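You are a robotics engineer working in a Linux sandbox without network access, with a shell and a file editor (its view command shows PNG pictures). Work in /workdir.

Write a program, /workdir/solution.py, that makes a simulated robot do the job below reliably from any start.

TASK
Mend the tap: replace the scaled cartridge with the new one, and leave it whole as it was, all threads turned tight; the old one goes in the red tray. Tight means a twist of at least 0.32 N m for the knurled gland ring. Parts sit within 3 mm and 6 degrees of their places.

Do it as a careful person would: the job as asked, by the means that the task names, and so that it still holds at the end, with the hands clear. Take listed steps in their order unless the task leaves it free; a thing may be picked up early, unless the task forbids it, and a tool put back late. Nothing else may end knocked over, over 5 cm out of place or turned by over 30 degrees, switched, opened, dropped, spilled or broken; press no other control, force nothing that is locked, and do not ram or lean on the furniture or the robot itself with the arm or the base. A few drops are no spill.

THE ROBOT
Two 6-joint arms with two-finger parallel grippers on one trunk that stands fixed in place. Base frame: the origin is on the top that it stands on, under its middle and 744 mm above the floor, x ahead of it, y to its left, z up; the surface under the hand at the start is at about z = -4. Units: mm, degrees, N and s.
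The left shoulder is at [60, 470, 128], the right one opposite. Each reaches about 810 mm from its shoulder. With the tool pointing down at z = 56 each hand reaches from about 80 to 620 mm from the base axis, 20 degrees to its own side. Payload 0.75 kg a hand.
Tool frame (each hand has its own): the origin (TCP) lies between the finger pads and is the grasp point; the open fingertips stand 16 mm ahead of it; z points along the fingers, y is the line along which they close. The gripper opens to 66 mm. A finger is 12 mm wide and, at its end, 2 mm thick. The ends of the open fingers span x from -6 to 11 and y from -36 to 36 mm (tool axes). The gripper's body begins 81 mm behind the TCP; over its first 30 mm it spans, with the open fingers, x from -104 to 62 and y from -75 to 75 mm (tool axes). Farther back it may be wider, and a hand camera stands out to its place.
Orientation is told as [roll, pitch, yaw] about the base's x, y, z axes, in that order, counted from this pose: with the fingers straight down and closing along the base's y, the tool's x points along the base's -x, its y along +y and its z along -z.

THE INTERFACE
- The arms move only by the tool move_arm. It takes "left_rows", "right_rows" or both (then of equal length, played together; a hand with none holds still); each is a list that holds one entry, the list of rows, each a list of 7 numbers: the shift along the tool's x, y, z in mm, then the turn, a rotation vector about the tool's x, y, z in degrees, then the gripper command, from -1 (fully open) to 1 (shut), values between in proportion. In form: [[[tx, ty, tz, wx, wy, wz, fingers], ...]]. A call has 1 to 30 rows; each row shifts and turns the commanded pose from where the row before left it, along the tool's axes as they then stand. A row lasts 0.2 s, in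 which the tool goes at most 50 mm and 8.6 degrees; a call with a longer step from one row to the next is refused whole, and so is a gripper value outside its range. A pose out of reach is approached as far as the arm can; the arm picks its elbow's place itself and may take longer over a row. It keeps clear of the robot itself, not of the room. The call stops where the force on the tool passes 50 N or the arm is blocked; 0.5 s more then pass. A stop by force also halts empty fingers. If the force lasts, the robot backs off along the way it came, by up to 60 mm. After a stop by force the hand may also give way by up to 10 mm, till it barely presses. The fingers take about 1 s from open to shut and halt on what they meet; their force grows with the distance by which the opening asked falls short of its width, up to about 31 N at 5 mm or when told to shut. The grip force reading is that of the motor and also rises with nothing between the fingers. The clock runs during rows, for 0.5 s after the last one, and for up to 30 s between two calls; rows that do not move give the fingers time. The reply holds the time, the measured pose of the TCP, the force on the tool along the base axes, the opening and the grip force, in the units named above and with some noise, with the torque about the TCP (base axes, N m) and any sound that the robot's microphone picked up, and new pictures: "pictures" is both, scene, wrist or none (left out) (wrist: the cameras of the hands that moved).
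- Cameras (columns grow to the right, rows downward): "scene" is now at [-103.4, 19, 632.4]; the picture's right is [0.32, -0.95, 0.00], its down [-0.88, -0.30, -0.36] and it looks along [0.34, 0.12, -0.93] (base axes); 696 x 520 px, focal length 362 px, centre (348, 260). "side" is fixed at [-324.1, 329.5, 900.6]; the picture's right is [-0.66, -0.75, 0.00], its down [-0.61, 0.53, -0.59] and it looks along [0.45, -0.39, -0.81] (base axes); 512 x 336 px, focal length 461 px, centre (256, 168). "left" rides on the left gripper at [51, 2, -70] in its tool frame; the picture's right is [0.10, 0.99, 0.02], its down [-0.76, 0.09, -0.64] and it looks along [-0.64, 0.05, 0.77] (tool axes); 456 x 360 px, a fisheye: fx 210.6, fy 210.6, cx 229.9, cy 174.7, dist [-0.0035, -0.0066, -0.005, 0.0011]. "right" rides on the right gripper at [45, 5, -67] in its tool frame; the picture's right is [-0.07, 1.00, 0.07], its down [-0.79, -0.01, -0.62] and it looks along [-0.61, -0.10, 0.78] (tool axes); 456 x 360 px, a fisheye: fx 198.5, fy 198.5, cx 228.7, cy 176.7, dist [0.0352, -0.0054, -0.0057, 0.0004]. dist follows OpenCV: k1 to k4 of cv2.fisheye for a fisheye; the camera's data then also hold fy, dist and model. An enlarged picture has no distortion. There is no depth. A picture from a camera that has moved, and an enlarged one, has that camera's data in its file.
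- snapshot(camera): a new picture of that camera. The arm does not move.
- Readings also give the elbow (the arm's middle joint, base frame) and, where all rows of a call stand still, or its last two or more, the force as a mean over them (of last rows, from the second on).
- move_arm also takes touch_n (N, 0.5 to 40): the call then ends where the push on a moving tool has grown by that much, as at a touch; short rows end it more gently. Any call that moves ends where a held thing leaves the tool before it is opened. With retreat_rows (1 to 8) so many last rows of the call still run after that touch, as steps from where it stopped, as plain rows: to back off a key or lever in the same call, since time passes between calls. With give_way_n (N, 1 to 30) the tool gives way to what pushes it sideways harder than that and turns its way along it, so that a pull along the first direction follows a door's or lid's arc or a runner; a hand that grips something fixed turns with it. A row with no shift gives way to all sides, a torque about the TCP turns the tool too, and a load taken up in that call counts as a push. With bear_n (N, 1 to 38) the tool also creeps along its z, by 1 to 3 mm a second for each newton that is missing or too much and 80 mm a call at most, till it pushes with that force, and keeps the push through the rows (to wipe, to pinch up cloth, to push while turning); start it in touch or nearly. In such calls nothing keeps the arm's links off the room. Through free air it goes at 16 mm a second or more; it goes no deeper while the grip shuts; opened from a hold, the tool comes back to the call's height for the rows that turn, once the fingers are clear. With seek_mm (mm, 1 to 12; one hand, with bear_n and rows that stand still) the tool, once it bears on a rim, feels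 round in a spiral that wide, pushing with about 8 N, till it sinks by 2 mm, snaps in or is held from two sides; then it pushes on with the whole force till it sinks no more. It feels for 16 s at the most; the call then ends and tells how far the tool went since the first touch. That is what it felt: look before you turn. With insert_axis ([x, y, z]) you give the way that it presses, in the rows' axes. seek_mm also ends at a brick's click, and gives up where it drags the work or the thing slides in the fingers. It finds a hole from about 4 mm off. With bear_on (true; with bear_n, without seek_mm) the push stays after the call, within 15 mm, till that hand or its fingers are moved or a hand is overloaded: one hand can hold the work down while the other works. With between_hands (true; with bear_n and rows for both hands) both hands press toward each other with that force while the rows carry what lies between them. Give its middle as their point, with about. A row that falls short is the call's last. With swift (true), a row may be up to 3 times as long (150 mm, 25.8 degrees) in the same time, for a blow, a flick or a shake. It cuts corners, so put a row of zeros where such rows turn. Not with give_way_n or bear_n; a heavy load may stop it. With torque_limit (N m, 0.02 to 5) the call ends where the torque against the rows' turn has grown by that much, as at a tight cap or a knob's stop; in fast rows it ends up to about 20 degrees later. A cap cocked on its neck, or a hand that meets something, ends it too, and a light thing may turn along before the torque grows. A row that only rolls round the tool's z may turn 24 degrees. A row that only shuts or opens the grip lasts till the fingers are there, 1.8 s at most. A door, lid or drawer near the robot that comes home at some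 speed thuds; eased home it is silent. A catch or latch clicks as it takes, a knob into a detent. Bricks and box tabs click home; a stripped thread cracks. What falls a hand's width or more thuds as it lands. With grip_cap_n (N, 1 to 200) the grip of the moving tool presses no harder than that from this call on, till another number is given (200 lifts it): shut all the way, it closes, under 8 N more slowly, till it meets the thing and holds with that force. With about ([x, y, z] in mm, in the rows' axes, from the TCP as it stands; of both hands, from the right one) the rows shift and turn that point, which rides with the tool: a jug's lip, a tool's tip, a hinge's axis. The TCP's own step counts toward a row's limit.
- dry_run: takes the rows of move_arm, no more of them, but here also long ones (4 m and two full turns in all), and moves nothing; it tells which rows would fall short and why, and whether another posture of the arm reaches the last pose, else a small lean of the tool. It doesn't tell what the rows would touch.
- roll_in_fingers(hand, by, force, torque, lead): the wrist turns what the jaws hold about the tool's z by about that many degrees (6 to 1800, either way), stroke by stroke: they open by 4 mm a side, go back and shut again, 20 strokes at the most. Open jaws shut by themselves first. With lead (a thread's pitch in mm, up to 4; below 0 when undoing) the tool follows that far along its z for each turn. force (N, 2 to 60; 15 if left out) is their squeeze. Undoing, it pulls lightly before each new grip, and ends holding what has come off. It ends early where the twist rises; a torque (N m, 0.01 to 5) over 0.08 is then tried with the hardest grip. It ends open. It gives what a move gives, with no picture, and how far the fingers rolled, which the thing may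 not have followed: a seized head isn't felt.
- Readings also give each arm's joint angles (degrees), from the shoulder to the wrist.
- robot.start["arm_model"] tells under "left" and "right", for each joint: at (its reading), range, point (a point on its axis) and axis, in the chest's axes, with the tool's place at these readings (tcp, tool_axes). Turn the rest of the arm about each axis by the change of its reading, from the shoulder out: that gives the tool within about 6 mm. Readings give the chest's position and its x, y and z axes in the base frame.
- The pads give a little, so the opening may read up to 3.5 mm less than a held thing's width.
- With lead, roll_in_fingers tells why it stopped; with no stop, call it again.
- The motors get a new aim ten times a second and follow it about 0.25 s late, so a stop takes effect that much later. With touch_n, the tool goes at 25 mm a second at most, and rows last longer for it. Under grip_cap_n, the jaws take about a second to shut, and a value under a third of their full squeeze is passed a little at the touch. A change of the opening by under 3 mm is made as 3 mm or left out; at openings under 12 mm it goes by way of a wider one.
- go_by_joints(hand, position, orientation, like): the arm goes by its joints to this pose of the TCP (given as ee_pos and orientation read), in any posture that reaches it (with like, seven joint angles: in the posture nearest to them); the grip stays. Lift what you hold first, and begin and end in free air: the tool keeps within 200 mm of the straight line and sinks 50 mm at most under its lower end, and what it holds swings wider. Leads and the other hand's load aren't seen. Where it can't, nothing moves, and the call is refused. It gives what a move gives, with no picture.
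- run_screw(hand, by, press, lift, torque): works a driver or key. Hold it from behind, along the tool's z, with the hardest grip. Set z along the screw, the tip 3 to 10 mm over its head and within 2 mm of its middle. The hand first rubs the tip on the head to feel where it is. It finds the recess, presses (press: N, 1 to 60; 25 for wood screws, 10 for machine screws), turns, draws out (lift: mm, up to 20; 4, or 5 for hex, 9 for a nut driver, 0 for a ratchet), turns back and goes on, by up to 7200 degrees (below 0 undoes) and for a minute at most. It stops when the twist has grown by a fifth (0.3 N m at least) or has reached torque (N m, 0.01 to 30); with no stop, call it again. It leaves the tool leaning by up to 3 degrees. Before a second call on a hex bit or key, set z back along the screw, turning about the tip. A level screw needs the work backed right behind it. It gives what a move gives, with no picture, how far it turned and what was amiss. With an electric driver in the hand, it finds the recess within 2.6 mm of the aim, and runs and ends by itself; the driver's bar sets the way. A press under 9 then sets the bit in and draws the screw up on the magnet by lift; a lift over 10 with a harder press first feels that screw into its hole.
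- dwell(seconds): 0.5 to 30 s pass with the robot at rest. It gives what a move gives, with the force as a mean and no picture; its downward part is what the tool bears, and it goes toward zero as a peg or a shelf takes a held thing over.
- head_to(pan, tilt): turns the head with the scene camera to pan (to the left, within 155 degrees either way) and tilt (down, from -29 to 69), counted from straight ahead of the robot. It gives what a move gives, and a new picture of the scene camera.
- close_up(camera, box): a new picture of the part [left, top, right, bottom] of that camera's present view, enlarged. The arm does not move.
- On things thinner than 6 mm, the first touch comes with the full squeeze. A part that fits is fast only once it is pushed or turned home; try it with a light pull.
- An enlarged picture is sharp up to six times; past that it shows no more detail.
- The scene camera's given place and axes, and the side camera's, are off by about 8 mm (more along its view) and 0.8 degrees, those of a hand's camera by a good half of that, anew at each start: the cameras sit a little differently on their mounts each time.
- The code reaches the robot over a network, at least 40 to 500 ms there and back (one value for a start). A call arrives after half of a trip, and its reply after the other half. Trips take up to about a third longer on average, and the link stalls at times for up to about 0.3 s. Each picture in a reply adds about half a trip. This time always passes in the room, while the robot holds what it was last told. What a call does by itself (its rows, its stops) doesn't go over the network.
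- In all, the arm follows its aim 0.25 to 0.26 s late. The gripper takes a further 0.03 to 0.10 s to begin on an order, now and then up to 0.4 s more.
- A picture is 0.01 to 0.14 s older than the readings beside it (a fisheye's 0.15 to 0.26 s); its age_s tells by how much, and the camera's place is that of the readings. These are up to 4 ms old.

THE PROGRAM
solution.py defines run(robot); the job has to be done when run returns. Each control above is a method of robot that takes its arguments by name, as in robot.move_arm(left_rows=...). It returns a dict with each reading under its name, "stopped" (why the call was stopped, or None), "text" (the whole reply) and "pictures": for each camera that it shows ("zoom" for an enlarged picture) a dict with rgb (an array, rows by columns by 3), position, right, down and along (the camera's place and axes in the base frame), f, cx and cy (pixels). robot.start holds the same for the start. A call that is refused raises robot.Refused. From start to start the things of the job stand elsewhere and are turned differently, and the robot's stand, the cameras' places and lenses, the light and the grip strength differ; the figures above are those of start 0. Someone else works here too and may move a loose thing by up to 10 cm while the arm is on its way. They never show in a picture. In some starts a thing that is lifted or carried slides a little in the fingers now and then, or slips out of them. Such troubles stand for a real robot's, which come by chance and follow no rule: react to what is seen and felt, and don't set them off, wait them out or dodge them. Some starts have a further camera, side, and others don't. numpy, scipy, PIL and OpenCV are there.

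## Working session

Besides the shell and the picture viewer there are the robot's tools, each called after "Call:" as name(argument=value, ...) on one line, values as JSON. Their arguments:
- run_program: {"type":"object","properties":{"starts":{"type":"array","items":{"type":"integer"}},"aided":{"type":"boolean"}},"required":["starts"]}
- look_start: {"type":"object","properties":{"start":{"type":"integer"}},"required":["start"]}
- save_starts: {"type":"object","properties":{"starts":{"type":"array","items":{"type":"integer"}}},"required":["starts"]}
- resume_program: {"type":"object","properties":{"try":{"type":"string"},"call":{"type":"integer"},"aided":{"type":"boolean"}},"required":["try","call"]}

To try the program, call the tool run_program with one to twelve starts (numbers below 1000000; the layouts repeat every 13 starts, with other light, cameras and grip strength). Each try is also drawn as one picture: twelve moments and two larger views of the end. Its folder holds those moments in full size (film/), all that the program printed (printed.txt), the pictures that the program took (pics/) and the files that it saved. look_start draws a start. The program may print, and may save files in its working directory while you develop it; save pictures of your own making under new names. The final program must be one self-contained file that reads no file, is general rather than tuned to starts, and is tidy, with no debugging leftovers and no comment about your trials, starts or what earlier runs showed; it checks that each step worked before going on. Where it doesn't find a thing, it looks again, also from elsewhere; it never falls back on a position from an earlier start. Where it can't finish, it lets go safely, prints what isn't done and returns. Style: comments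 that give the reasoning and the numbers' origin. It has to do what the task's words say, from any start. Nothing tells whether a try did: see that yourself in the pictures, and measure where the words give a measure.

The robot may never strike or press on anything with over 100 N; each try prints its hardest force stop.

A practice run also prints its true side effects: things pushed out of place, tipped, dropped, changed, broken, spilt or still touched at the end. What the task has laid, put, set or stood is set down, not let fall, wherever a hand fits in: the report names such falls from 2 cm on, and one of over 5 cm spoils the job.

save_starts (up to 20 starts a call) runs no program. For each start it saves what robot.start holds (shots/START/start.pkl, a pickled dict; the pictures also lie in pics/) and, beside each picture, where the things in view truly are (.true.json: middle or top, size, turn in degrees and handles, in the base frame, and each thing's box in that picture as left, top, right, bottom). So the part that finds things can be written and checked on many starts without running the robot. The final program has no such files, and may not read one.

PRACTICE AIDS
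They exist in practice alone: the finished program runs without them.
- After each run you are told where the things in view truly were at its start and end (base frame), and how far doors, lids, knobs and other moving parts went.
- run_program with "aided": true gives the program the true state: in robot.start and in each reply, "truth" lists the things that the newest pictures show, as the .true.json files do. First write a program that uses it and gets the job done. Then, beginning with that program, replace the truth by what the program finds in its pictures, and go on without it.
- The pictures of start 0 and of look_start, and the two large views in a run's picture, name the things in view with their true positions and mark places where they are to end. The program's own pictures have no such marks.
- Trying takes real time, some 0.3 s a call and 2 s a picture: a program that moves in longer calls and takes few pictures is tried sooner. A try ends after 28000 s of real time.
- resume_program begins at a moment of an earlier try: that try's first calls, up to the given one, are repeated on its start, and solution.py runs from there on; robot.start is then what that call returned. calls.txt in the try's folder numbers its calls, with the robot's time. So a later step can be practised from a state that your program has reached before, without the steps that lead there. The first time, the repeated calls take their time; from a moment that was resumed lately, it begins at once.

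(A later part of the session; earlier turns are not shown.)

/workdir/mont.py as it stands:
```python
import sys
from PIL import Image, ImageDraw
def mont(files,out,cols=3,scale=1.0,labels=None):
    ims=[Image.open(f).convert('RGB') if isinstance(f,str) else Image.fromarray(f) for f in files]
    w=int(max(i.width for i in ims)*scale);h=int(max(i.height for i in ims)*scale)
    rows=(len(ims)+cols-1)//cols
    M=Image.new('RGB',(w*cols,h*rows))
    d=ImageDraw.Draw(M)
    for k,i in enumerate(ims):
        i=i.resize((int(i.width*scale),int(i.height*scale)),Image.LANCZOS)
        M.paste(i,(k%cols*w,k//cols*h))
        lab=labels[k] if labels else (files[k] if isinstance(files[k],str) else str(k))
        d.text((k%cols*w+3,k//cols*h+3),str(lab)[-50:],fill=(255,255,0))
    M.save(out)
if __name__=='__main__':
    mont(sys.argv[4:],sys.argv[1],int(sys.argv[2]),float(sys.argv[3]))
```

Call:
run_program(starts=[262301,140609,818209,784930,289566,410181,991139,733025,326542,814459,122041,325635], aided=false)

```text
start 262301: the program ran to its end; ended at 762 s after 490 calls; force stops 0; side effects: none; picture: runs/079_start262301/film.png
truly, at the start (base frame, mm): new cartridge middle [110.0, -192.0, 28.0], turned -107.0 degrees; knurled gland ring middle [111.0, -55.0, 96.0], turned -99.0 degrees; blue tap knob middle [111.0, -55.0, 129.0], turned -99.0 degrees; red tray top [151.0, 264.0, 0.0], turned -98.0 degrees; leaflet middle [316.0, -243.0, 121.0], turned -82.0 degrees; red tray middle [151.0, 264.0, 11.0], turned -98.0 degrees
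truly, at the end (base frame, mm): new cartridge middle [111.0, -55.0, 99.0], turned -74.0 degrees; knurled gland ring middle [111.0, -55.0, 96.0], turned -86.0 degrees; blue tap knob middle [111.0, -55.0, 129.0], turned -98.0 degrees; scaled cartridge middle [146.0, 263.0, 32.0], turned -1.0 degrees; red tray top [151.0, 264.0, 0.0], turned -98.0 degrees; leaflet middle [316.0, -243.0, 121.0], turned -82.0 degrees; red tray middle [151.0, 264.0, 11.0], turned -98.0 degrees
The tap is mended.

start 140609: the program ran to its end; ended at 769 s after 749 calls; force stops 0; side effects: none; picture: runs/079_start140609/film.png
truly, at the start (base frame, mm): new cartridge middle [67.0, -342.0, 23.0], turned -125.0 degrees; knurled gland ring middle [107.0, -121.0, 89.0], turned -99.0 degrees; blue tap knob middle [107.0, -121.0, 121.0], turned -99.0 degrees; red tray top [142.0, 188.0, -4.0], turned -80.0 degrees; leaflet middle [336.0, -167.0, 132.0], turned -92.0 degrees; red tray middle [142.0, 188.0, 7.0], turned -80.0 degrees
truly, at the end (base frame, mm): new cartridge middle [107.0, -121.0, 92.0], turned -130.0 degrees; knurled gland ring middle [107.0, -121.0, 89.0], turned 14.0 degrees; blue tap knob middle [107.0, -121.0, 121.0], turned -99.0 degrees; scaled cartridge middle [139.0, 187.0, 27.0], turned 87.0 degrees; red tray top [142.0, 188.0, -4.0], turned -80.0 degrees; leaflet middle [336.0, -167.0, 132.0], turned -92.0 degrees; red tray middle [142.0, 188.0, 7.0], turned -80.0 degrees
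The tap is mended.

start 818209: the program ran to its end; ended at 744 s after 503 calls; force stops 0; side effects: none; picture: runs/079_start818209/film.png
truly, at the start (base frame, mm): new cartridge middle [158.0, -313.0, 22.0], turned -94.0 degrees; knurled gland ring middle [137.0, -90.0, 88.0], turned 109.0 degrees; blue tap knob middle [137.0, -90.0, 119.0], turned -81.0 degrees; scaled cartridge middle [137.0, -90.0, 90.0], turned -81.0 degrees; red tray top [48.0, 228.0, -6.0], turned -111.0 degrees; leaflet middle [358.0, -244.0, 125.0], turned -69.0 degrees
truly, at the end (base frame, mm): new cartridge middle [137.0, -90.0, 90.0], turned -74.0 degrees; knurled gland ring middle [137.0, -90.0, 87.0], turned 67.0 degrees; blue tap knob middle [137.0, -90.0, 119.0], turned -82.0 degrees; scaled cartridge middle [47.0, 226.0, 26.0], turned -91.0 degrees; red tray top [48.0, 228.0, -6.0], turned -111.0 degrees; leaflet middle [358.0, -244.0, 125.0], turned -69.0 degrees; red tray middle [48.0, 228.0, 5.0], turned -111.0 degrees
The tap is mended.

start 784930: the program ran to its end; ended at 763 s after 463 calls; force stops 0; side effects: none; picture: runs/079_start784930/film.png
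truly, at the start (base frame, mm): new cartridge middle [49.0, -226.0, 31.0], turned -108.0 degrees; knurled gland ring middle [119.0, -40.0, 99.0], turned -63.0 degrees; blue tap knob middle [119.0, -40.0, 130.0], turned -97.0 degrees; red tray top [81.0, 187.0, 4.0], turned -81.0 degrees; leaflet middle [324.0, -73.0, 126.0], turned -104.0 degrees; red tray middle [81.0, 187.0, 15.0], turned -81.0 degrees
truly, at the end (base frame, mm): new cartridge middle [119.0, -40.0, 100.0], turned -119.0 degrees; knurled gland ring middle [119.0, -40.0, 98.0], turned -147.0 degrees; blue tap knob middle [119.0, -40.0, 130.0], turned -97.0 degrees; scaled cartridge middle [78.0, 186.0, 35.0], turned -101.0 degrees; red tray top [81.0, 186.0, 4.0], turned -81.0 degrees; leaflet middle [324.0, -73.0, 126.0], turned -104.0 degrees; red tray middle [81.0, 186.0, 15.0], turned -81.0 degrees
The tap is mended.

start 289566: the program ran to its end; ended at 736 s after 521 calls; force stops 0; side effects: none; picture: runs/079_start289566/film.png
truly, at the start (base frame, mm): new cartridge middle [5.0, -339.0, 23.0], turned -99.0 degrees; knurled gland ring middle [114.0, -108.0, 90.0], turned -91.0 degrees; blue tap knob middle [114.0, -108.0, 122.0], turned -91.0 degrees; red tray top [110.0, 204.0, -5.0], turned -86.0 degrees; leaflet middle [342.0, -169.0, 121.0], turned -84.0 degrees
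truly, at the end (base frame, mm): new cartridge middle [114.0, -109.0, 93.0], turned -132.0 degrees; knurled gland ring middle [114.0, -108.0, 90.0], turned -115.0 degrees; blue tap knob middle [114.0, -108.0, 122.0], turned -87.0 degrees; scaled cartridge middle [107.0, 202.0, 27.0], turned 94.0 degrees; red tray top [110.0, 204.0, -5.0], turned -86.0 degrees; leaflet middle [342.0, -169.0, 121.0], turned -84.0 degrees; red tray middle [110.0, 204.0, 6.0], turned -86.0 degrees
Trouble: stopped in row 7 (right hand): the held thing left the tool; the commanded pose is now the measured one
The tap is mended.

start 410181: the program ran to its end; ended at 797 s after 493 calls; force stops 0; side effects: none; picture: runs/079_start410181/film.png
truly, at the start (base frame, mm): new cartridge middle [36.0, -243.0, 24.0], turned -102.0 degrees; knurled gland ring middle [121.0, -21.0, 90.0], turned -5.0 degrees; blue tap knob middle [121.0, -21.0, 122.0], turned -99.0 degrees; red tray top [176.0, 265.0, -4.0], turned -109.0 degrees; leaflet middle [328.0, -225.0, 120.0], turned -85.0 degrees; red tray middle [176.0, 265.0, 7.0], turned -109.0 degrees
truly, at the end (base frame, mm): new cartridge middle [122.0, -21.0, 93.0], turned -115.0 degrees; knurled gland ring middle [121.0, -21.0, 90.0], turned -148.0 degrees; blue tap knob middle [121.0, -21.0, 122.0], turned -98.0 degrees; scaled cartridge middle [174.0, 264.0, 28.0], turned 130.0 degrees; red tray top [176.0, 265.0, -4.0], turned -109.0 degrees; leaflet middle [328.0, -225.0, 120.0], turned -85.0 degrees; red tray middle [176.0, 265.0, 7.0], turned -109.0 degrees
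The tap is mended.

start 991139: the program ran to its end; ended at 733 s after 501 calls; force stops 0; side effects: none; picture: runs/079_start991139/film.png
truly, at the start (base frame, mm): new cartridge middle [140.0, -357.0, 21.0], turned -61.0 degrees; knurled gland ring middle [116.0, -125.0, 87.0], turned -90.0 degrees; blue tap knob middle [116.0, -125.0, 118.0], turned -90.0 degrees; red tray top [92.0, 191.0, -5.0], turned -84.0 degrees; leaflet middle [369.0, -219.0, 133.0], turned -107.0 degrees
truly, at the end (base frame, mm): new cartridge middle [116.0, -125.0, 89.0], turned -38.0 degrees; knurled gland ring middle [116.0, -125.0, 87.0], turned 104.0 degrees; blue tap knob middle [116.0, -125.0, 118.0], turned -81.0 degrees; scaled cartridge middle [90.0, 190.0, 26.0], turned 93.0 degrees; red tray top [93.0, 191.0, -5.0], turned -84.0 degrees; leaflet middle [369.0, -219.0, 133.0], turned -107.0 degrees; red tray middle [93.0, 191.0, 6.0], turned -84.0 degrees
The tap is mended.

start 733025: the program ran to its end; ended at 815 s after 475 calls; force stops 0; side effects: none; picture: runs/079_start733025/film.png
truly, at the start (base frame, mm): new cartridge middle [145.0, -345.0, 28.0], turned -105.0 degrees; knurled gland ring middle [130.0, -104.0, 96.0], turned -88.0 degrees; blue tap knob middle [130.0, -104.0, 129.0], turned -88.0 degrees; red tray top [188.0, 110.0, -1.0], turned -100.0 degrees; leaflet middle [363.0, -194.0, 123.0], turned -70.0 degrees
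truly, at the end (base frame, mm): new cartridge middle [130.0, -104.0, 99.0], turned -82.0 degrees; knurled gland ring middle [130.0, -104.0, 96.0], turned 5.0 degrees; blue tap knob middle [130.0, -104.0, 129.0], turned -86.0 degrees; scaled cartridge middle [185.0, 110.0, 32.0], turned 85.0 degrees; red tray top [188.0, 110.0, -1.0], turned -100.0 degrees; leaflet middle [363.0, -194.0, 123.0], turned -70.0 degrees; red tray middle [188.0, 110.0, 10.0], turned -100.0 degrees
The tap is mended.

start 326542: the program ran to its end; ended at 722 s after 470 calls; force stops 0; side effects: none; picture: runs/079_start326542/film.png
truly, at the start (base frame, mm): new cartridge middle [141.0, -292.0, 24.0], turned -99.0 degrees; knurled gland ring middle [119.0, -126.0, 89.0], turned 15.0 degrees; blue tap knob middle [119.0, -126.0, 119.0], turned -90.0 degrees; scaled cartridge middle [119.0, -126.0, 91.0], turned -90.0 degrees; red tray top [80.0, 201.0, -3.0], turned -50.0 degrees; leaflet middle [379.0, -126.0, 123.0], turned -105.0 degrees
truly, at the end (base frame, mm): new cartridge middle [118.0, -126.0, 91.0], turned -88.0 degrees; knurled gland ring middle [119.0, -126.0, 88.0], turned -20.0 degrees; blue tap knob middle [119.0, -126.0, 119.0], turned -90.0 degrees; scaled cartridge middle [80.0, 200.0, 28.0], turned 90.0 degrees; red tray top [80.0, 201.0, -3.0], turned -50.0 degrees; leaflet middle [379.0, -126.0, 123.0], turned -105.0 degrees; red tray middle [80.0, 201.0, 9.0], turned -50.0 degrees
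The tap is mended.

start 814459: the program ran to its end; ended at 833 s after 477 calls; force stops 0; side effects: none; picture: runs/079_start814459/film.png
truly, at the start (base frame, mm): new cartridge middle [63.0, -52.0, 26.0], turned -111.0 degrees; knurled gland ring middle [93.0, 119.0, 92.0], turned -154.0 degrees; blue tap knob middle [93.0, 119.0, 122.0], turned -105.0 degrees; red tray top [248.0, 371.0, -1.0], turned -137.0 degrees; red tray middle [248.0, 371.0, 11.0], turned -137.0 degrees
truly, at the end (base frame, mm): new cartridge middle [93.0, 118.0, 93.0], turned 162.0 degrees; knurled gland ring middle [93.0, 119.0, 90.0], turned 172.0 degrees; blue tap knob middle [93.0, 119.0, 122.0], turned -104.0 degrees; scaled cartridge middle [247.0, 366.0, 30.0], turned 72.0 degrees; red tray top [248.0, 370.0, -1.0], turned -137.0 degrees; red tray middle [248.0, 370.0, 11.0], turned -137.0 degrees; leaflet middle [283.0, -86.0, 122.0], turned -87.0 degrees
The tap is mended.

start 122041: the program ran to its end; ended at 795 s after 499 calls; force stops 0; side effects: none; picture: runs/079_start122041/film.png
truly, at the start (base frame, mm): new cartridge middle [98.0, -253.0, 26.0], turned -66.0 degrees; knurled gland ring middle [139.0, -104.0, 92.0], turned -123.0 degrees; blue tap knob middle [139.0, -104.0, 122.0], turned -86.0 degrees; red tray top [125.0, 226.0, -1.0], turned -115.0 degrees; red tray middle [125.0, 226.0, 11.0], turned -115.0 degrees
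truly, at the end (base frame, mm): new cartridge middle [139.0, -105.0, 93.0], turned -89.0 degrees; knurled gland ring middle [139.0, -104.0, 91.0], turned 78.0 degrees; blue tap knob middle [139.0, -104.0, 122.0], turned 39.0 degrees; scaled cartridge middle [124.0, 222.0, 30.0], turned 111.0 degrees; red tray top [125.0, 226.0, -1.0], turned -115.0 degrees; red tray middle [125.0, 226.0, 11.0], turned -115.0 degrees; leaflet middle [437.0, -69.0, 131.0], turned -69.0 degrees
Trouble: the knob is not where it was
The tap is mended.

start 325635: the program ran to its end; ended at 782 s after 536 calls; force stops 0; side effects: none; picture: runs/079_start325635/film.png
truly, at the start (base frame, mm): new cartridge middle [177.0, -262.0, 30.0], turned -100.0 degrees; knurled gland ring middle [139.0, -121.0, 100.0], turned -27.0 degrees; blue tap knob middle [139.0, -121.0, 131.0], turned -88.0 degrees; red tray top [58.0, 172.0, 2.0], turned -86.0 degrees; leaflet middle [359.0, -267.0, 131.0], turned -89.0 degrees
truly, at the end (base frame, mm): new cartridge middle [139.0, -122.0, 101.0], turned -162.0 degrees; knurled gland ring middle [139.0, -121.0, 98.0], turned 1.0 degrees; blue tap knob middle [139.0, -121.0, 131.0], turned -86.0 degrees; scaled cartridge middle [51.0, 169.0, 34.0], turned 82.0 degrees; red tray top [58.0, 172.0, 2.0], turned -86.0 degrees; leaflet middle [359.0, -267.0, 131.0], turned -89.0 degrees
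The tap is mended.
```

View /workdir/runs/079_start289566/film.png

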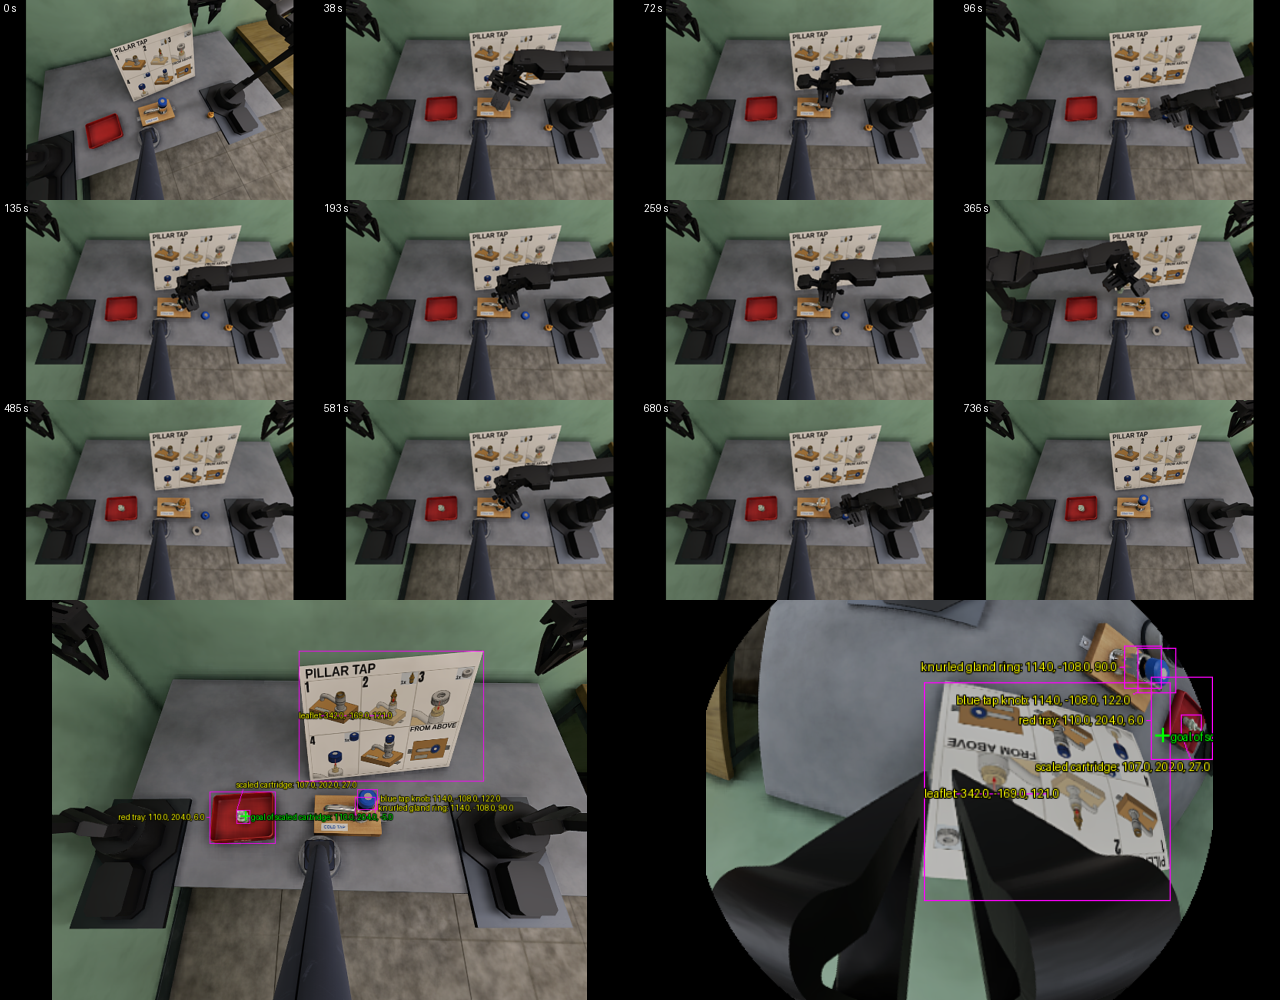

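View /workdir/runs/079_start122041/film.png

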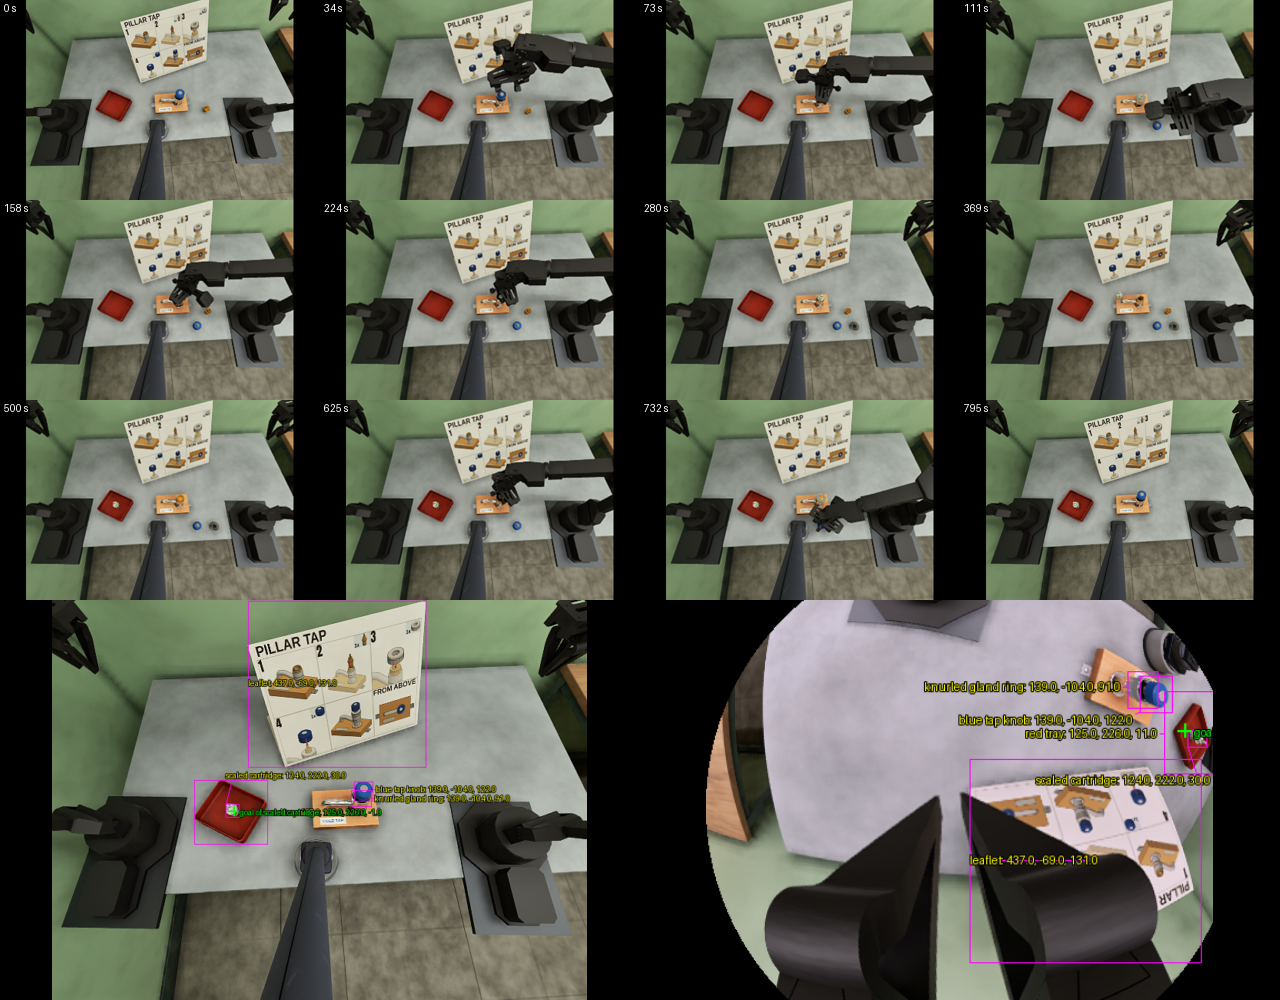

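```bash
cd /workdir; grep -n -i "left the tool\|thud\|stopped" runs/079_start289566/calls.txt | cut -c1-220 | head -20; ls runs/079_start289566; ls runs/079_start289566/pics | tr '\n' ' '; echo; head -5 runs/079_start289566/calls.txt | cut -c1-200; grep -c dry_run runs/079_start140609/calls.txt; cat p2.py; ls runs/079_start122041/pics | tail -20 | tr '\n' ' '
```

```text
calls.txt
film
film.png
pics
printed.txt
solution.py
000_left.json 000_left.png 000_right.json 000_right.png 000_scene.json 000_scene.png 000_side.json 000_side.png 008_scene.json 008_scene.png 009_zoom.json 009_zoom.png 010_zoom.json 010_zoom.png 014_zoom.json 014_zoom.png 017_zoom.json 017_zoom.png 021_zoom.json 021_zoom.png 025_zoom.json 025_zoom.png 029_zoom.json 029_zoom.png 033_zoom.json 033_zoom.png 037_zoom.json 037_zoom.png 042_zoom.json 042_zoom.png 043_zoom.json 043_zoom.png 066_zoom.json 066_zoom.png 069_zoom.json 069_zoom.png 072_zoom.json 072_zoom.png 090_zoom.json 090_zoom.png 097_zoom.json 097_zoom.png 098_zoom.json 098_zoom.png 106_zoom.json 106_zoom.png 114_zoom.json 114_zoom.png 123_zoom.json 123_zoom.png 131_zoom.json 131_zoom.png 144_zoom.json 144_zoom.png 171_zoom.json 171_zoom.png 176_zoom.json 176_zoom.png 178_zoom.json 178_zoom.png 194_scene.json 194_scene.png 198_zoom.json 198_zoom.png 250_zoom.json 250_zoom.png 255_zoom.json 255_zoom.png 272_zoom.json 272_zoom.png 274_zoom.json 274_zoom.png 277_zoom.json 277_zoom.png 280_zoom.json 280_zoom.png 285_zoom.json 285_zoom.png 287_zoom.json 287_zoom.png 304_scene.json 304_scene.png 305_zoom.json 305_zoom.png 306_zoom.json 306_zoom.png 307_zoom.json 307_zoom.png 313_zoom.json 313_zoom.png 315_zoom.json 315_zoom.png 318_zoom.json 318_zoom.png 321_zoom.json 321_zoom.png 326_zoom.json 326_zoom.png 327_zoom.json 327_zoom.png 329_zoom.json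 329_zoom.png 385_zoom.json 385_zoom.png 386_zoom.json 386_zoom.png 393_zoom.json 393_zoom.png 395_zoom.json 395_zoom.png 399_zoom.json 399_zoom.png 402_zoom.json 402_zoom.png 410_zoom.json 410_zoom.png 411_zoom.json 411_zoom.png 412_zoom.json 412_zoom.png 413_zoom.json 413_zoom.png 419_zoom.json 419_zoom.png 421_zoom.json 421_zoom.png 426_zoom.json 426_zoom.png 429_zoom.json 429_zoom.png 435_zoom.json 435_zoom.png 436_zoom.json 436_zoom.png 438_zoom.json 438_zoom.png 464_zoom.json 464_zoom.png 472_zoom.json 472_zoom.png 481_zoom.json 481_zoom.png 488_zoom.json 488_zoom.png 495_zoom.json 495_zoom.png 506_zoom.json 506_zoom.png 512_zoom.json 512_zoom.png 513_zoom.json 513_zoom.png 519_zoom.json 519_zoom.png 521_zoom.json 521_zoom.png 525_zoom.json 525_zoom.png 528_zoom.json 528_zoom.png 532_zoom.json 532_zoom.png 533_zoom.json 533_zoom.png 535_zoom.json 535_zoom.png 571_scene.json 571_scene.png 
1 0.1 s dry_run
2 3.3 s move_arm
3 4.1 s go_by_joints
4 4.2 s dry_run
5 6.8 s move_arm
297
import sys,pickle,cv2,glob
from mont import mont
ims=[];lab=[];cache={}
for a in sys.argv[3:]:
    run,idx=a.split(':')
    d=sorted(glob.glob('runs/'+run.replace('_','_start')))[0]
    L=cache.setdefault(d,None) or pickle.load(open(d+'/log.pkl','rb')); cache[d]=L
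    for q in idx.split(','):
      for i in range(int(q.split('-')[0]),int(q.split('-')[-1])+1):
        if i<len(L):
            for c,p in L[i]['r']['pictures'].items():
                im=p['rgb'].copy()
                D=L[i].get('draw',[])
                for px,sh in sorted(D,key=lambda d:d[1])[-1:] if len(D)>2 else D:
                    for x,y in px:
                        if abs(x)+abs(y)<5000: cv2.circle(im,(int(x*8),int(y*8)),8,(0,255,0) if sh>.6 else (255,0,0),-1,cv2.LINE_AA,3)
                if im.shape[1]==696: im=cv2.resize(im,(480,360),interpolation=cv2.INTER_AREA)
                ims.append(im);lab.append(f"{run.split('_')[1]}:{i} {L[i]['k'].get('camera',c)}")
mont(ims,'tmp/a.png',int(sys.argv[1]),float(sys.argv[2]),lab)
489_zoom.json 489_zoom.png 490_zoom.json 490_zoom.png 497_zoom.json 497_zoom.png 499_zoom.json 499_zoom.png 503_zoom.json 503_zoom.png 507_zoom.json 507_zoom.png 511_zoom.json 511_zoom.png 512_zoom.json 512_zoom.png 514_zoom.json 514_zoom.png 550_scene.json 550_scene.png 
```

```bash
cd /workdir && python3 - <<'E'
from mont import mont
import cv2
def L(d,n): 
    im=cv2.imread(f'runs/{d}/pics/{n:03d}_zoom.png')[:,:,::-1]
    return cv2.resize(im,(420,330))
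ns=[318,321,327,329,385,386,393,395,399,402,410,411,412,413,419,421,426,429,436,438]
mont([L('079_start289566',n) for n in ns],'tmp/a.png',5,0.7,[str(n) for n in ns])
ns=[489,490,497,499,503,507,511,512,514]
mont([L('079_start122041',n) for n in ns],'tmp/b.png',3,1.0,[str(n) for n in ns])
E
```

```text
(no output)
```

View /workdir/tmp/a.png

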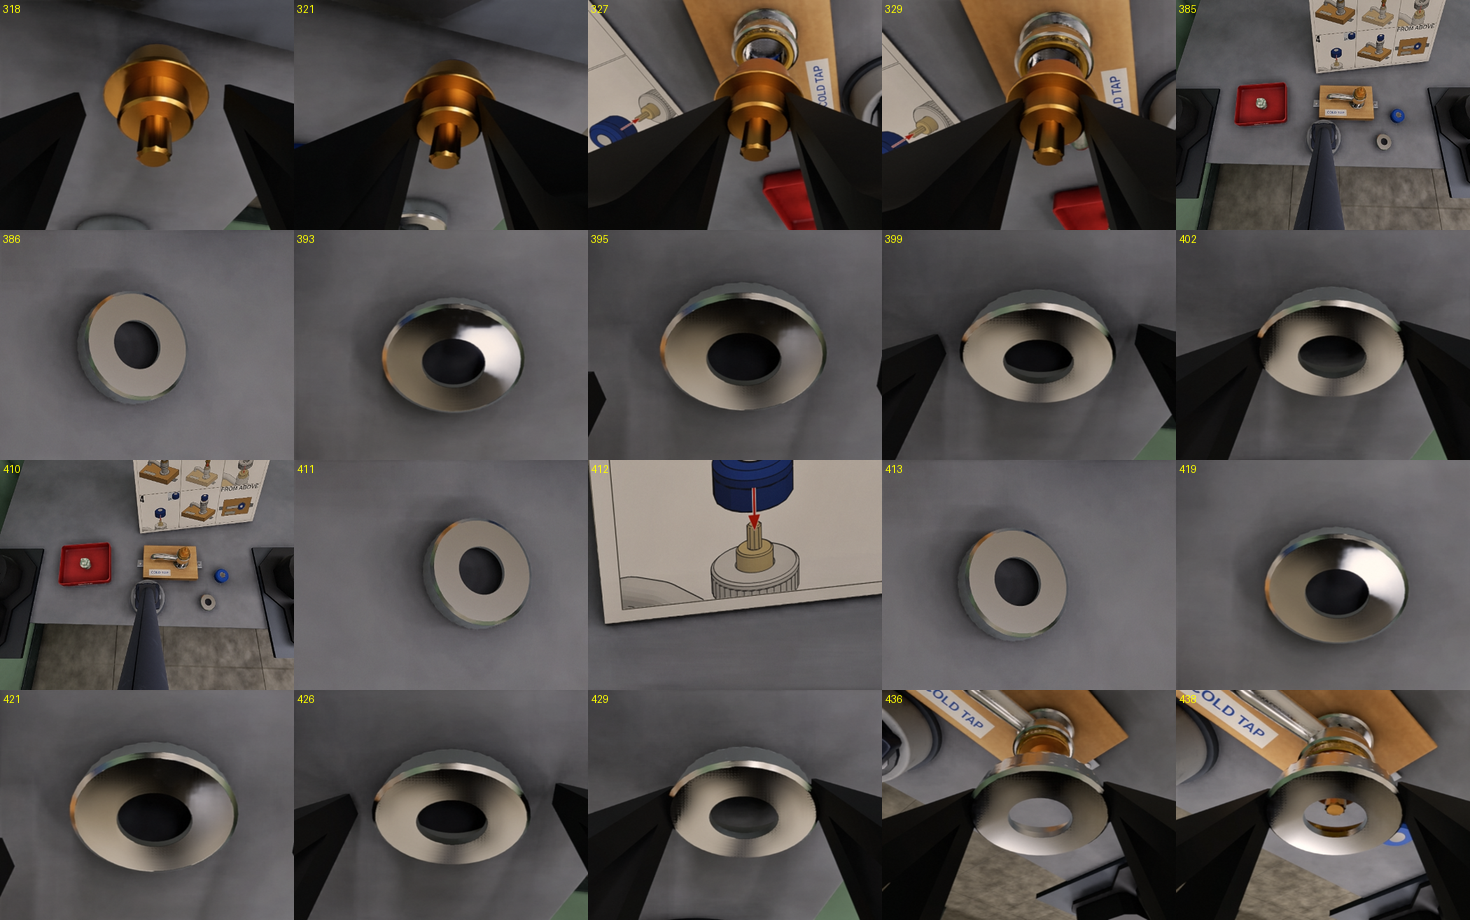

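View /workdir/tmp/b.png

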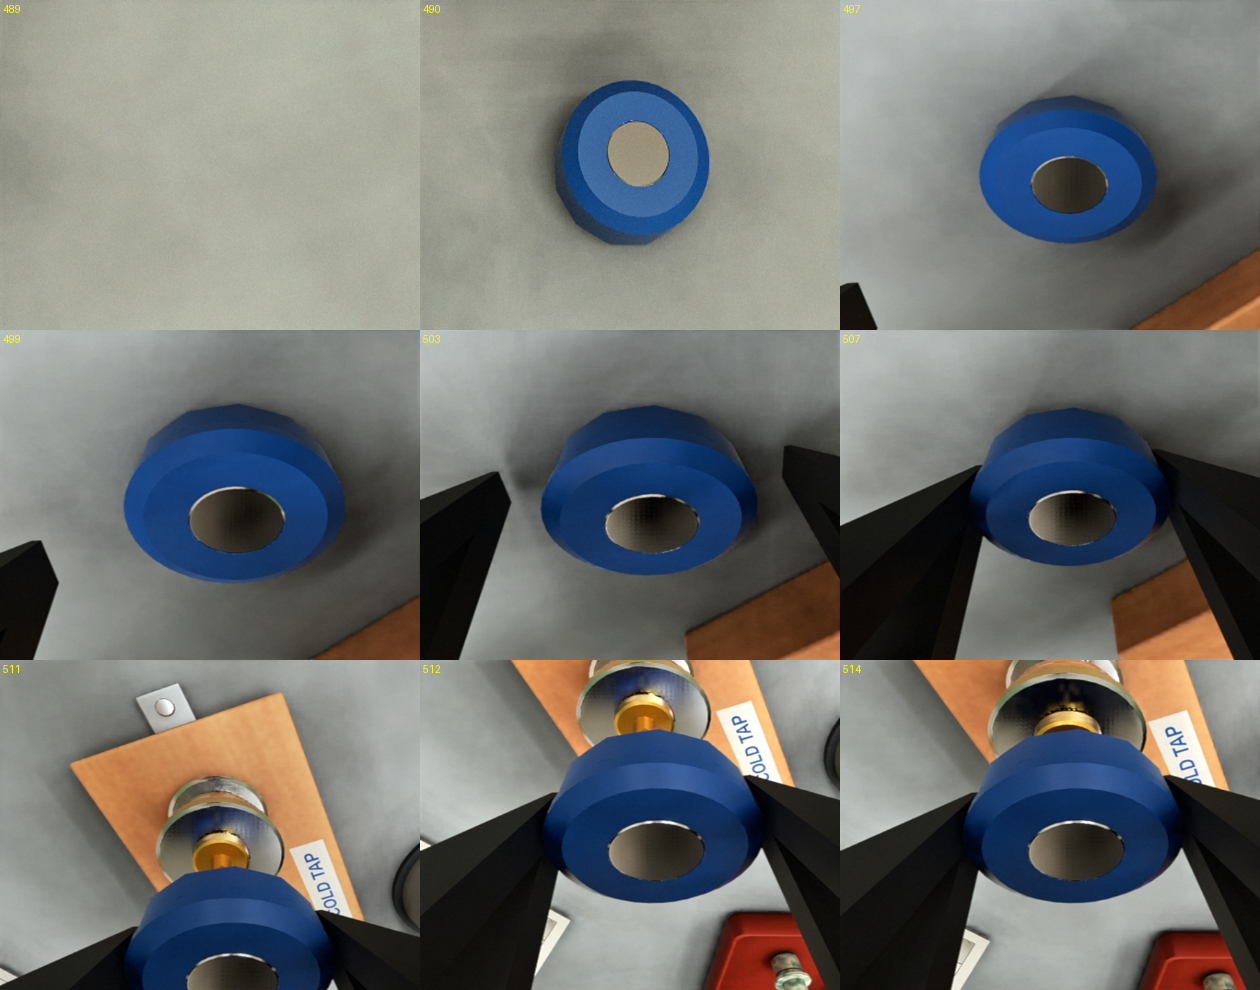

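Call:
run_program(starts=[289665,455195,923742,440767,819978,456408,387574,936370,521177,394168,110743,531699], aided=false)

```text
start 289665: the program ran to its end; ended at 870 s after 492 calls; force stops 0; side effects: none; picture: runs/080_start289665/film.png
truly, at the start (base frame, mm): new cartridge middle [127.0, -345.0, 32.0], turned -115.0 degrees; knurled gland ring middle [128.0, -122.0, 100.0], turned -2.0 degrees; blue tap knob middle [128.0, -122.0, 132.0], turned -93.0 degrees; red tray top [128.0, 156.0, 3.0], turned -61.0 degrees; leaflet middle [401.0, -256.0, 136.0], turned -109.0 degrees
truly, at the end (base frame, mm): new cartridge middle [128.0, -121.0, 102.0], turned -97.0 degrees; knurled gland ring middle [128.0, -122.0, 100.0], turned -113.0 degrees; blue tap knob middle [128.0, -122.0, 132.0], turned -81.0 degrees; scaled cartridge middle [126.0, 156.0, 36.0], turned 94.0 degrees; red tray top [128.0, 156.0, 3.0], turned -61.0 degrees; leaflet middle [401.0, -256.0, 136.0], turned -109.0 degrees; red tray middle [128.0, 156.0, 14.0], turned -61.0 degrees
The tap is mended.

start 455195: the program ran to its end; ended at 727 s after 473 calls; force stops 0; side effects: none; picture: runs/080_start455195/film.png
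truly, at the start (base frame, mm): new cartridge middle [110.0, -191.0, 28.0], turned -107.0 degrees; knurled gland ring middle [111.0, -55.0, 96.0], turned -99.0 degrees; blue tap knob middle [111.0, -55.0, 129.0], turned -99.0 degrees; red tray top [151.0, 264.0, 0.0], turned -98.0 degrees; leaflet middle [316.0, -243.0, 121.0], turned -82.0 degrees; red tray middle [151.0, 264.0, 11.0], turned -98.0 degrees
truly, at the end (base frame, mm): new cartridge middle [111.0, -55.0, 99.0], turned -76.0 degrees; knurled gland ring middle [111.0, -55.0, 96.0], turned -80.0 degrees; blue tap knob middle [111.0, -55.0, 129.0], turned -98.0 degrees; scaled cartridge middle [152.0, 263.0, 32.0], turned 18.0 degrees; red tray top [151.0, 264.0, 0.0], turned -98.0 degrees; leaflet middle [316.0, -243.0, 121.0], turned -82.0 degrees; red tray middle [151.0, 264.0, 11.0], turned -98.0 degrees
The tap is mended.

start 923742: the program ran to its end; ended at 809 s after 746 calls; force stops 0; side effects: none; picture: runs/080_start923742/film.png
truly, at the start (base frame, mm): new cartridge middle [67.0, -342.0, 23.0], turned -125.0 degrees; knurled gland ring middle [107.0, -121.0, 89.0], turned -99.0 degrees; blue tap knob middle [107.0, -121.0, 121.0], turned -99.0 degrees; red tray top [142.0, 188.0, -4.0], turned -80.0 degrees; leaflet middle [336.0, -167.0, 132.0], turned -92.0 degrees
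truly, at the end (base frame, mm): new cartridge middle [107.0, -121.0, 92.0], turned -129.0 degrees; knurled gland ring middle [107.0, -121.0, 89.0], turned 17.0 degrees; blue tap knob middle [107.0, -121.0, 121.0], turned -99.0 degrees; scaled cartridge middle [140.0, 187.0, 27.0], turned 100.0 degrees; red tray top [142.0, 188.0, -4.0], turned -80.0 degrees; leaflet middle [336.0, -167.0, 132.0], turned -92.0 degrees; red tray middle [142.0, 188.0, 7.0], turned -80.0 degrees
The tap is mended.

start 440767: the program ran to its end; ended at 748 s after 478 calls; force stops 0; side effects: none; picture: runs/080_start440767/film.png
truly, at the start (base frame, mm): new cartridge middle [158.0, -313.0, 22.0], turned -94.0 degrees; knurled gland ring middle [137.0, -90.0, 88.0], turned 109.0 degrees; blue tap knob middle [137.0, -90.0, 119.0], turned -81.0 degrees; scaled cartridge middle [137.0, -90.0, 90.0], turned -81.0 degrees; red tray top [48.0, 228.0, -6.0], turned -111.0 degrees; leaflet middle [358.0, -244.0, 125.0], turned -69.0 degrees
truly, at the end (base frame, mm): new cartridge middle [137.0, -90.0, 90.0], turned -74.0 degrees; knurled gland ring middle [137.0, -90.0, 87.0], turned 144.0 degrees; blue tap knob middle [137.0, -90.0, 119.0], turned -82.0 degrees; scaled cartridge middle [43.0, 226.0, 26.0], turned -92.0 degrees; red tray top [48.0, 228.0, -6.0], turned -111.0 degrees; leaflet middle [358.0, -244.0, 125.0], turned -69.0 degrees; red tray middle [48.0, 228.0, 5.0], turned -111.0 degrees
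The tap is mended.

start 819978: the program ran to its end; ended at 687 s after 469 calls; force stops 0; side effects: none; picture: runs/080_start819978/film.png
truly, at the start (base frame, mm): new cartridge middle [49.0, -226.0, 31.0], turned -108.0 degrees; knurled gland ring middle [119.0, -40.0, 99.0], turned -63.0 degrees; blue tap knob middle [119.0, -40.0, 130.0], turned -97.0 degrees; red tray top [80.0, 187.0, 4.0], turned -81.0 degrees; leaflet middle [324.0, -73.0, 126.0], turned -104.0 degrees
truly, at the end (base frame, mm): new cartridge middle [118.0, -39.0, 100.0], turned -116.0 degrees; knurled gland ring middle [119.0, -40.0, 98.0], turned -141.0 degrees; blue tap knob middle [119.0, -40.0, 130.0], turned -90.0 degrees; scaled cartridge middle [79.0, 186.0, 35.0], turned 48.0 degrees; red tray top [80.0, 187.0, 4.0], turned -81.0 degrees; leaflet middle [324.0, -73.0, 126.0], turned -104.0 degrees; red tray middle [80.0, 187.0, 15.0], turned -81.0 degrees
The tap is mended.

start 456408: the program ran to its end; ended at 875 s after 571 calls; force stops 0; side effects: none; picture: runs/080_start456408/film.png
truly, at the start (base frame, mm): new cartridge middle [5.0, -339.0, 23.0], turned -99.0 degrees; knurled gland ring middle [114.0, -108.0, 90.0], turned -91.0 degrees; blue tap knob middle [114.0, -108.0, 122.0], turned -91.0 degrees; red tray top [110.0, 204.0, -5.0], turned -86.0 degrees; leaflet middle [342.0, -169.0, 121.0], turned -84.0 degrees
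truly, at the end (base frame, mm): new cartridge middle [114.0, -109.0, 93.0], turned -129.0 degrees; knurled gland ring middle [114.0, -108.0, 90.0], turned -147.0 degrees; blue tap knob middle [114.0, -108.0, 122.0], turned -91.0 degrees; scaled cartridge middle [106.0, 202.0, 27.0], turned -113.0 degrees; red tray top [110.0, 204.0, -5.0], turned -86.0 degrees; leaflet middle [342.0, -169.0, 121.0], turned -84.0 degrees; red tray middle [110.0, 204.0, 6.0], turned -86.0 degrees
Trouble: stopped in row 6 (right hand): the held thing left the tool; the commanded pose is now the measured one
The tap is mended.

start 387574: the program ran to its end; ended at 805 s after 532 calls; force stops 0; side effects: none; picture: runs/080_start387574/film.png
truly, at the start (base frame, mm): new cartridge middle [36.0, -243.0, 24.0], turned -102.0 degrees; knurled gland ring middle [121.0, -21.0, 90.0], turned -5.0 degrees; blue tap knob middle [121.0, -21.0, 122.0], turned -99.0 degrees; red tray top [176.0, 265.0, -4.0], turned -109.0 degrees; leaflet middle [328.0, -225.0, 120.0], turned -85.0 degrees; red tray middle [176.0, 265.0, 7.0], turned -109.0 degrees
truly, at the end (base frame, mm): new cartridge middle [122.0, -21.0, 93.0], turned -115.0 degrees; knurled gland ring middle [121.0, -21.0, 90.0], turned -157.0 degrees; blue tap knob middle [121.0, -21.0, 122.0], turned -104.0 degrees; scaled cartridge middle [173.0, 262.0, 28.0], turned -30.0 degrees; red tray top [176.0, 265.0, -4.0], turned -109.0 degrees; leaflet middle [328.0, -225.0, 120.0], turned -85.0 degrees; red tray middle [176.0, 265.0, 7.0], turned -109.0 degrees
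Trouble: the fingers missed the old cartridge
The tap is mended.

start 936370: the program ran to its end; ended at 741 s after 490 calls; force stops 0; side effects: none; picture: runs/080_start936370/film.png
truly, at the start (base frame, mm): new cartridge middle [140.0, -357.0, 21.0], turned -61.0 degrees; knurled gland ring middle [116.0, -125.0, 87.0], turned -90.0 degrees; blue tap knob middle [116.0, -125.0, 118.0], turned -90.0 degrees; red tray top [92.0, 191.0, -5.0], turned -84.0 degrees; leaflet middle [369.0, -219.0, 133.0], turned -107.0 degrees
truly, at the end (base frame, mm): new cartridge middle [116.0, -125.0, 89.0], turned -38.0 degrees; knurled gland ring middle [116.0, -125.0, 87.0], turned 103.0 degrees; blue tap knob middle [116.0, -125.0, 118.0], turned -89.0 degrees; scaled cartridge middle [92.0, 191.0, 26.0], turned 93.0 degrees; red tray top [92.0, 191.0, -5.0], turned -84.0 degrees; leaflet middle [369.0, -219.0, 133.0], turned -107.0 degrees; red tray middle [92.0, 191.0, 6.0], turned -84.0 degrees
The tap is mended.

start 521177: the program ran to its end; ended at 1905 s after 1047 calls; force stops 0; side effects: none; picture: runs/080_start521177/film.png
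truly, at the start (base frame, mm): new cartridge middle [145.0, -345.0, 28.0], turned -105.0 degrees; knurled gland ring middle [130.0, -104.0, 96.0], turned -88.0 degrees; blue tap knob middle [130.0, -104.0, 129.0], turned -88.0 degrees; scaled cartridge middle [130.0, -104.0, 99.0], turned -88.0 degrees; red tray top [188.0, 110.0, -1.0], turned -100.0 degrees; leaflet middle [363.0, -194.0, 123.0], turned -70.0 degrees
truly, at the end (base frame, mm): new cartridge middle [131.0, -104.0, 99.0], turned -93.0 degrees; knurled gland ring middle [132.0, -105.0, 109.0], turned -41.0 degrees; blue tap knob middle [73.0, -233.0, 9.0], turned -59.0 degrees; scaled cartridge middle [185.0, 109.0, 32.0], turned 84.0 degrees; red tray top [188.0, 110.0, -1.0], turned -100.0 degrees; leaflet middle [363.0, -194.0, 123.0], turned -70.0 degrees; red tray middle [188.0, 110.0, 10.0], turned -100.0 degrees
Trouble: stopped in row 13 (right hand): the held thing left the tool; the commanded pose is now the measured one
Trouble: the gland ring does not come tight
Trouble: the gland ring has left the fingers
Trouble: the gland ring does not come tight
Trouble: the gland ring does not come tight
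Trouble: the gland ring has left the fingers
Trouble: the gland ring does not come tight
Trouble: the gland ring has left the fingers
Not done: screw the gland ring tight; press the knob on; leave the old cartridge in the red tray

start 394168: the program ran to its end; ended at 936 s after 499 calls; force stops 0; side effects: none; picture: runs/080_start394168/film.png
truly, at the start (base frame, mm): new cartridge middle [141.0, -292.0, 24.0], turned -99.0 degrees; knurled gland ring middle [119.0, -126.0, 89.0], turned 15.0 degrees; blue tap knob middle [119.0, -126.0, 119.0], turned -90.0 degrees; red tray top [80.0, 201.0, -3.0], turned -50.0 degrees; leaflet middle [379.0, -126.0, 123.0], turned -105.0 degrees
truly, at the end (base frame, mm): new cartridge middle [118.0, -126.0, 91.0], turned -88.0 degrees; knurled gland ring middle [119.0, -126.0, 88.0], turned -3.0 degrees; blue tap knob middle [119.0, -126.0, 119.0], turned -91.0 degrees; scaled cartridge middle [81.0, 202.0, 28.0], turned -49.0 degrees; red tray top [80.0, 201.0, -3.0], turned -50.0 degrees; leaflet middle [379.0, -126.0, 123.0], turned -105.0 degrees; red tray middle [80.0, 201.0, 9.0], turned -50.0 degrees
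The tap is mended.

start 110743: the program ran to its end; ended at 673 s after 453 calls; force stops 0; side effects: none; picture: runs/080_start110743/film.png
truly, at the start (base frame, mm): new cartridge middle [63.0, -52.0, 26.0], turned -111.0 degrees; knurled gland ring middle [93.0, 119.0, 92.0], turned -154.0 degrees; blue tap knob middle [93.0, 119.0, 122.0], turned -105.0 degrees; red tray top [248.0, 371.0, -1.0], turned -137.0 degrees; red tray middle [248.0, 371.0, 11.0], turned -137.0 degrees
truly, at the end (base frame, mm): new cartridge middle [93.0, 118.0, 93.0], turned 163.0 degrees; knurled gland ring middle [93.0, 119.0, 90.0], turned -104.0 degrees; blue tap knob middle [93.0, 119.0, 122.0], turned -103.0 degrees; scaled cartridge middle [247.0, 367.0, 30.0], turned 75.0 degrees; red tray top [248.0, 371.0, -1.0], turned -137.0 degrees; red tray middle [248.0, 371.0, 11.0], turned -137.0 degrees; leaflet middle [283.0, -86.0, 122.0], turned -87.0 degrees
The tap is mended.

start 531699: the program ran to its end; ended at 742 s after 456 calls; force stops 0; side effects: none; picture: runs/080_start531699/film.png
truly, at the start (base frame, mm): new cartridge middle [127.0, -345.0, 32.0], turned -115.0 degrees; knurled gland ring middle [128.0, -122.0, 100.0], turned -2.0 degrees; blue tap knob middle [128.0, -122.0, 132.0], turned -93.0 degrees; red tray top [128.0, 156.0, 3.0], turned -61.0 degrees; leaflet middle [401.0, -256.0, 136.0], turned -109.0 degrees
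truly, at the end (base frame, mm): new cartridge middle [128.0, -122.0, 102.0], turned -96.0 degrees; knurled gland ring middle [128.0, -122.0, 99.0], turned -97.0 degrees; blue tap knob middle [128.0, -122.0, 132.0], turned -94.0 degrees; scaled cartridge middle [125.0, 154.0, 36.0], turned 93.0 degrees; red tray top [128.0, 156.0, 3.0], turned -61.0 degrees; leaflet middle [401.0, -256.0, 136.0], turned -109.0 degrees; red tray middle [128.0, 156.0, 14.0], turned -61.0 degrees
The tap is mended.
```

```bash
cd /workdir; ls runs/080_start521177/pics | grep png | tr '\n' ' ' | sed 's/_zoom.png//g'; cat > pz.py <<'E'
import sys,cv2,glob
from mont import mont
d=glob.glob('runs/'+sys.argv[3].replace('_','_start'))[0]
a,b=map(int,sys.argv[4:6])
fs=[f for f in glob.glob(d+'/pics/*.png') if a<=int(f.split('/')[-1].split('_')[0])<=b]
fs.sort(key=lambda f:int(f.split('/')[-1].split('_')[0]))
ims=[]
for f in fs:
    im=cv2.imread(f)[:,:,::-1]; s=min(420/im.shape[1],330/im.shape[0])
    im=cv2.resize(im,None,fx=s,fy=s,interpolation=cv2.INTER_AREA)
    ims.append(cv2.copyMakeBorder(im,0,330-im.shape[0],0,420-im.shape[1],cv2.BORDER_CONSTANT))
mont(ims,'tmp/a.png',int(sys.argv[1]),float(sys.argv[2]),[f.split('/')[-1][:-4] for f in fs])
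E
```

```text
000_left.png 000_right.png 000_scene.png 000_side.png 008_scene.png 009 010 014 017 022 026 030 034 038 043 044 065 068 071 091 097 098 1004 1013 1023 1033 1043 1052 1062 106 1072 1083 1093 1103 1111 114 123 136 148 178 183 185 203_scene.png 207 255 259 278 280 285 288 293 295 305_scene.png 306 307 313 315 320 323 328 329 331 378 379 385 388 392 395 402 403 404 424 426 430 433 439 442 444 458 460 463 466 471 472 475 489 500 510 521 531 540 551 561 571 581 592 602 610 617 618 619 620 621 622 626 627 628 631 632 633 634 640 641 642 643 644 645 646 647 648 652 653 654 655 662 663 671 682 692 702 711 721 732 742 752 764 773 783 795 796 798 812 823 835 844 854 864 875 885 895 906 916 926 934 940 941 942 943 944 946 950 951 952 955 956 957 958 964 965 966 967 968 969 970 971 972 975 976 977 984 985 994 
```

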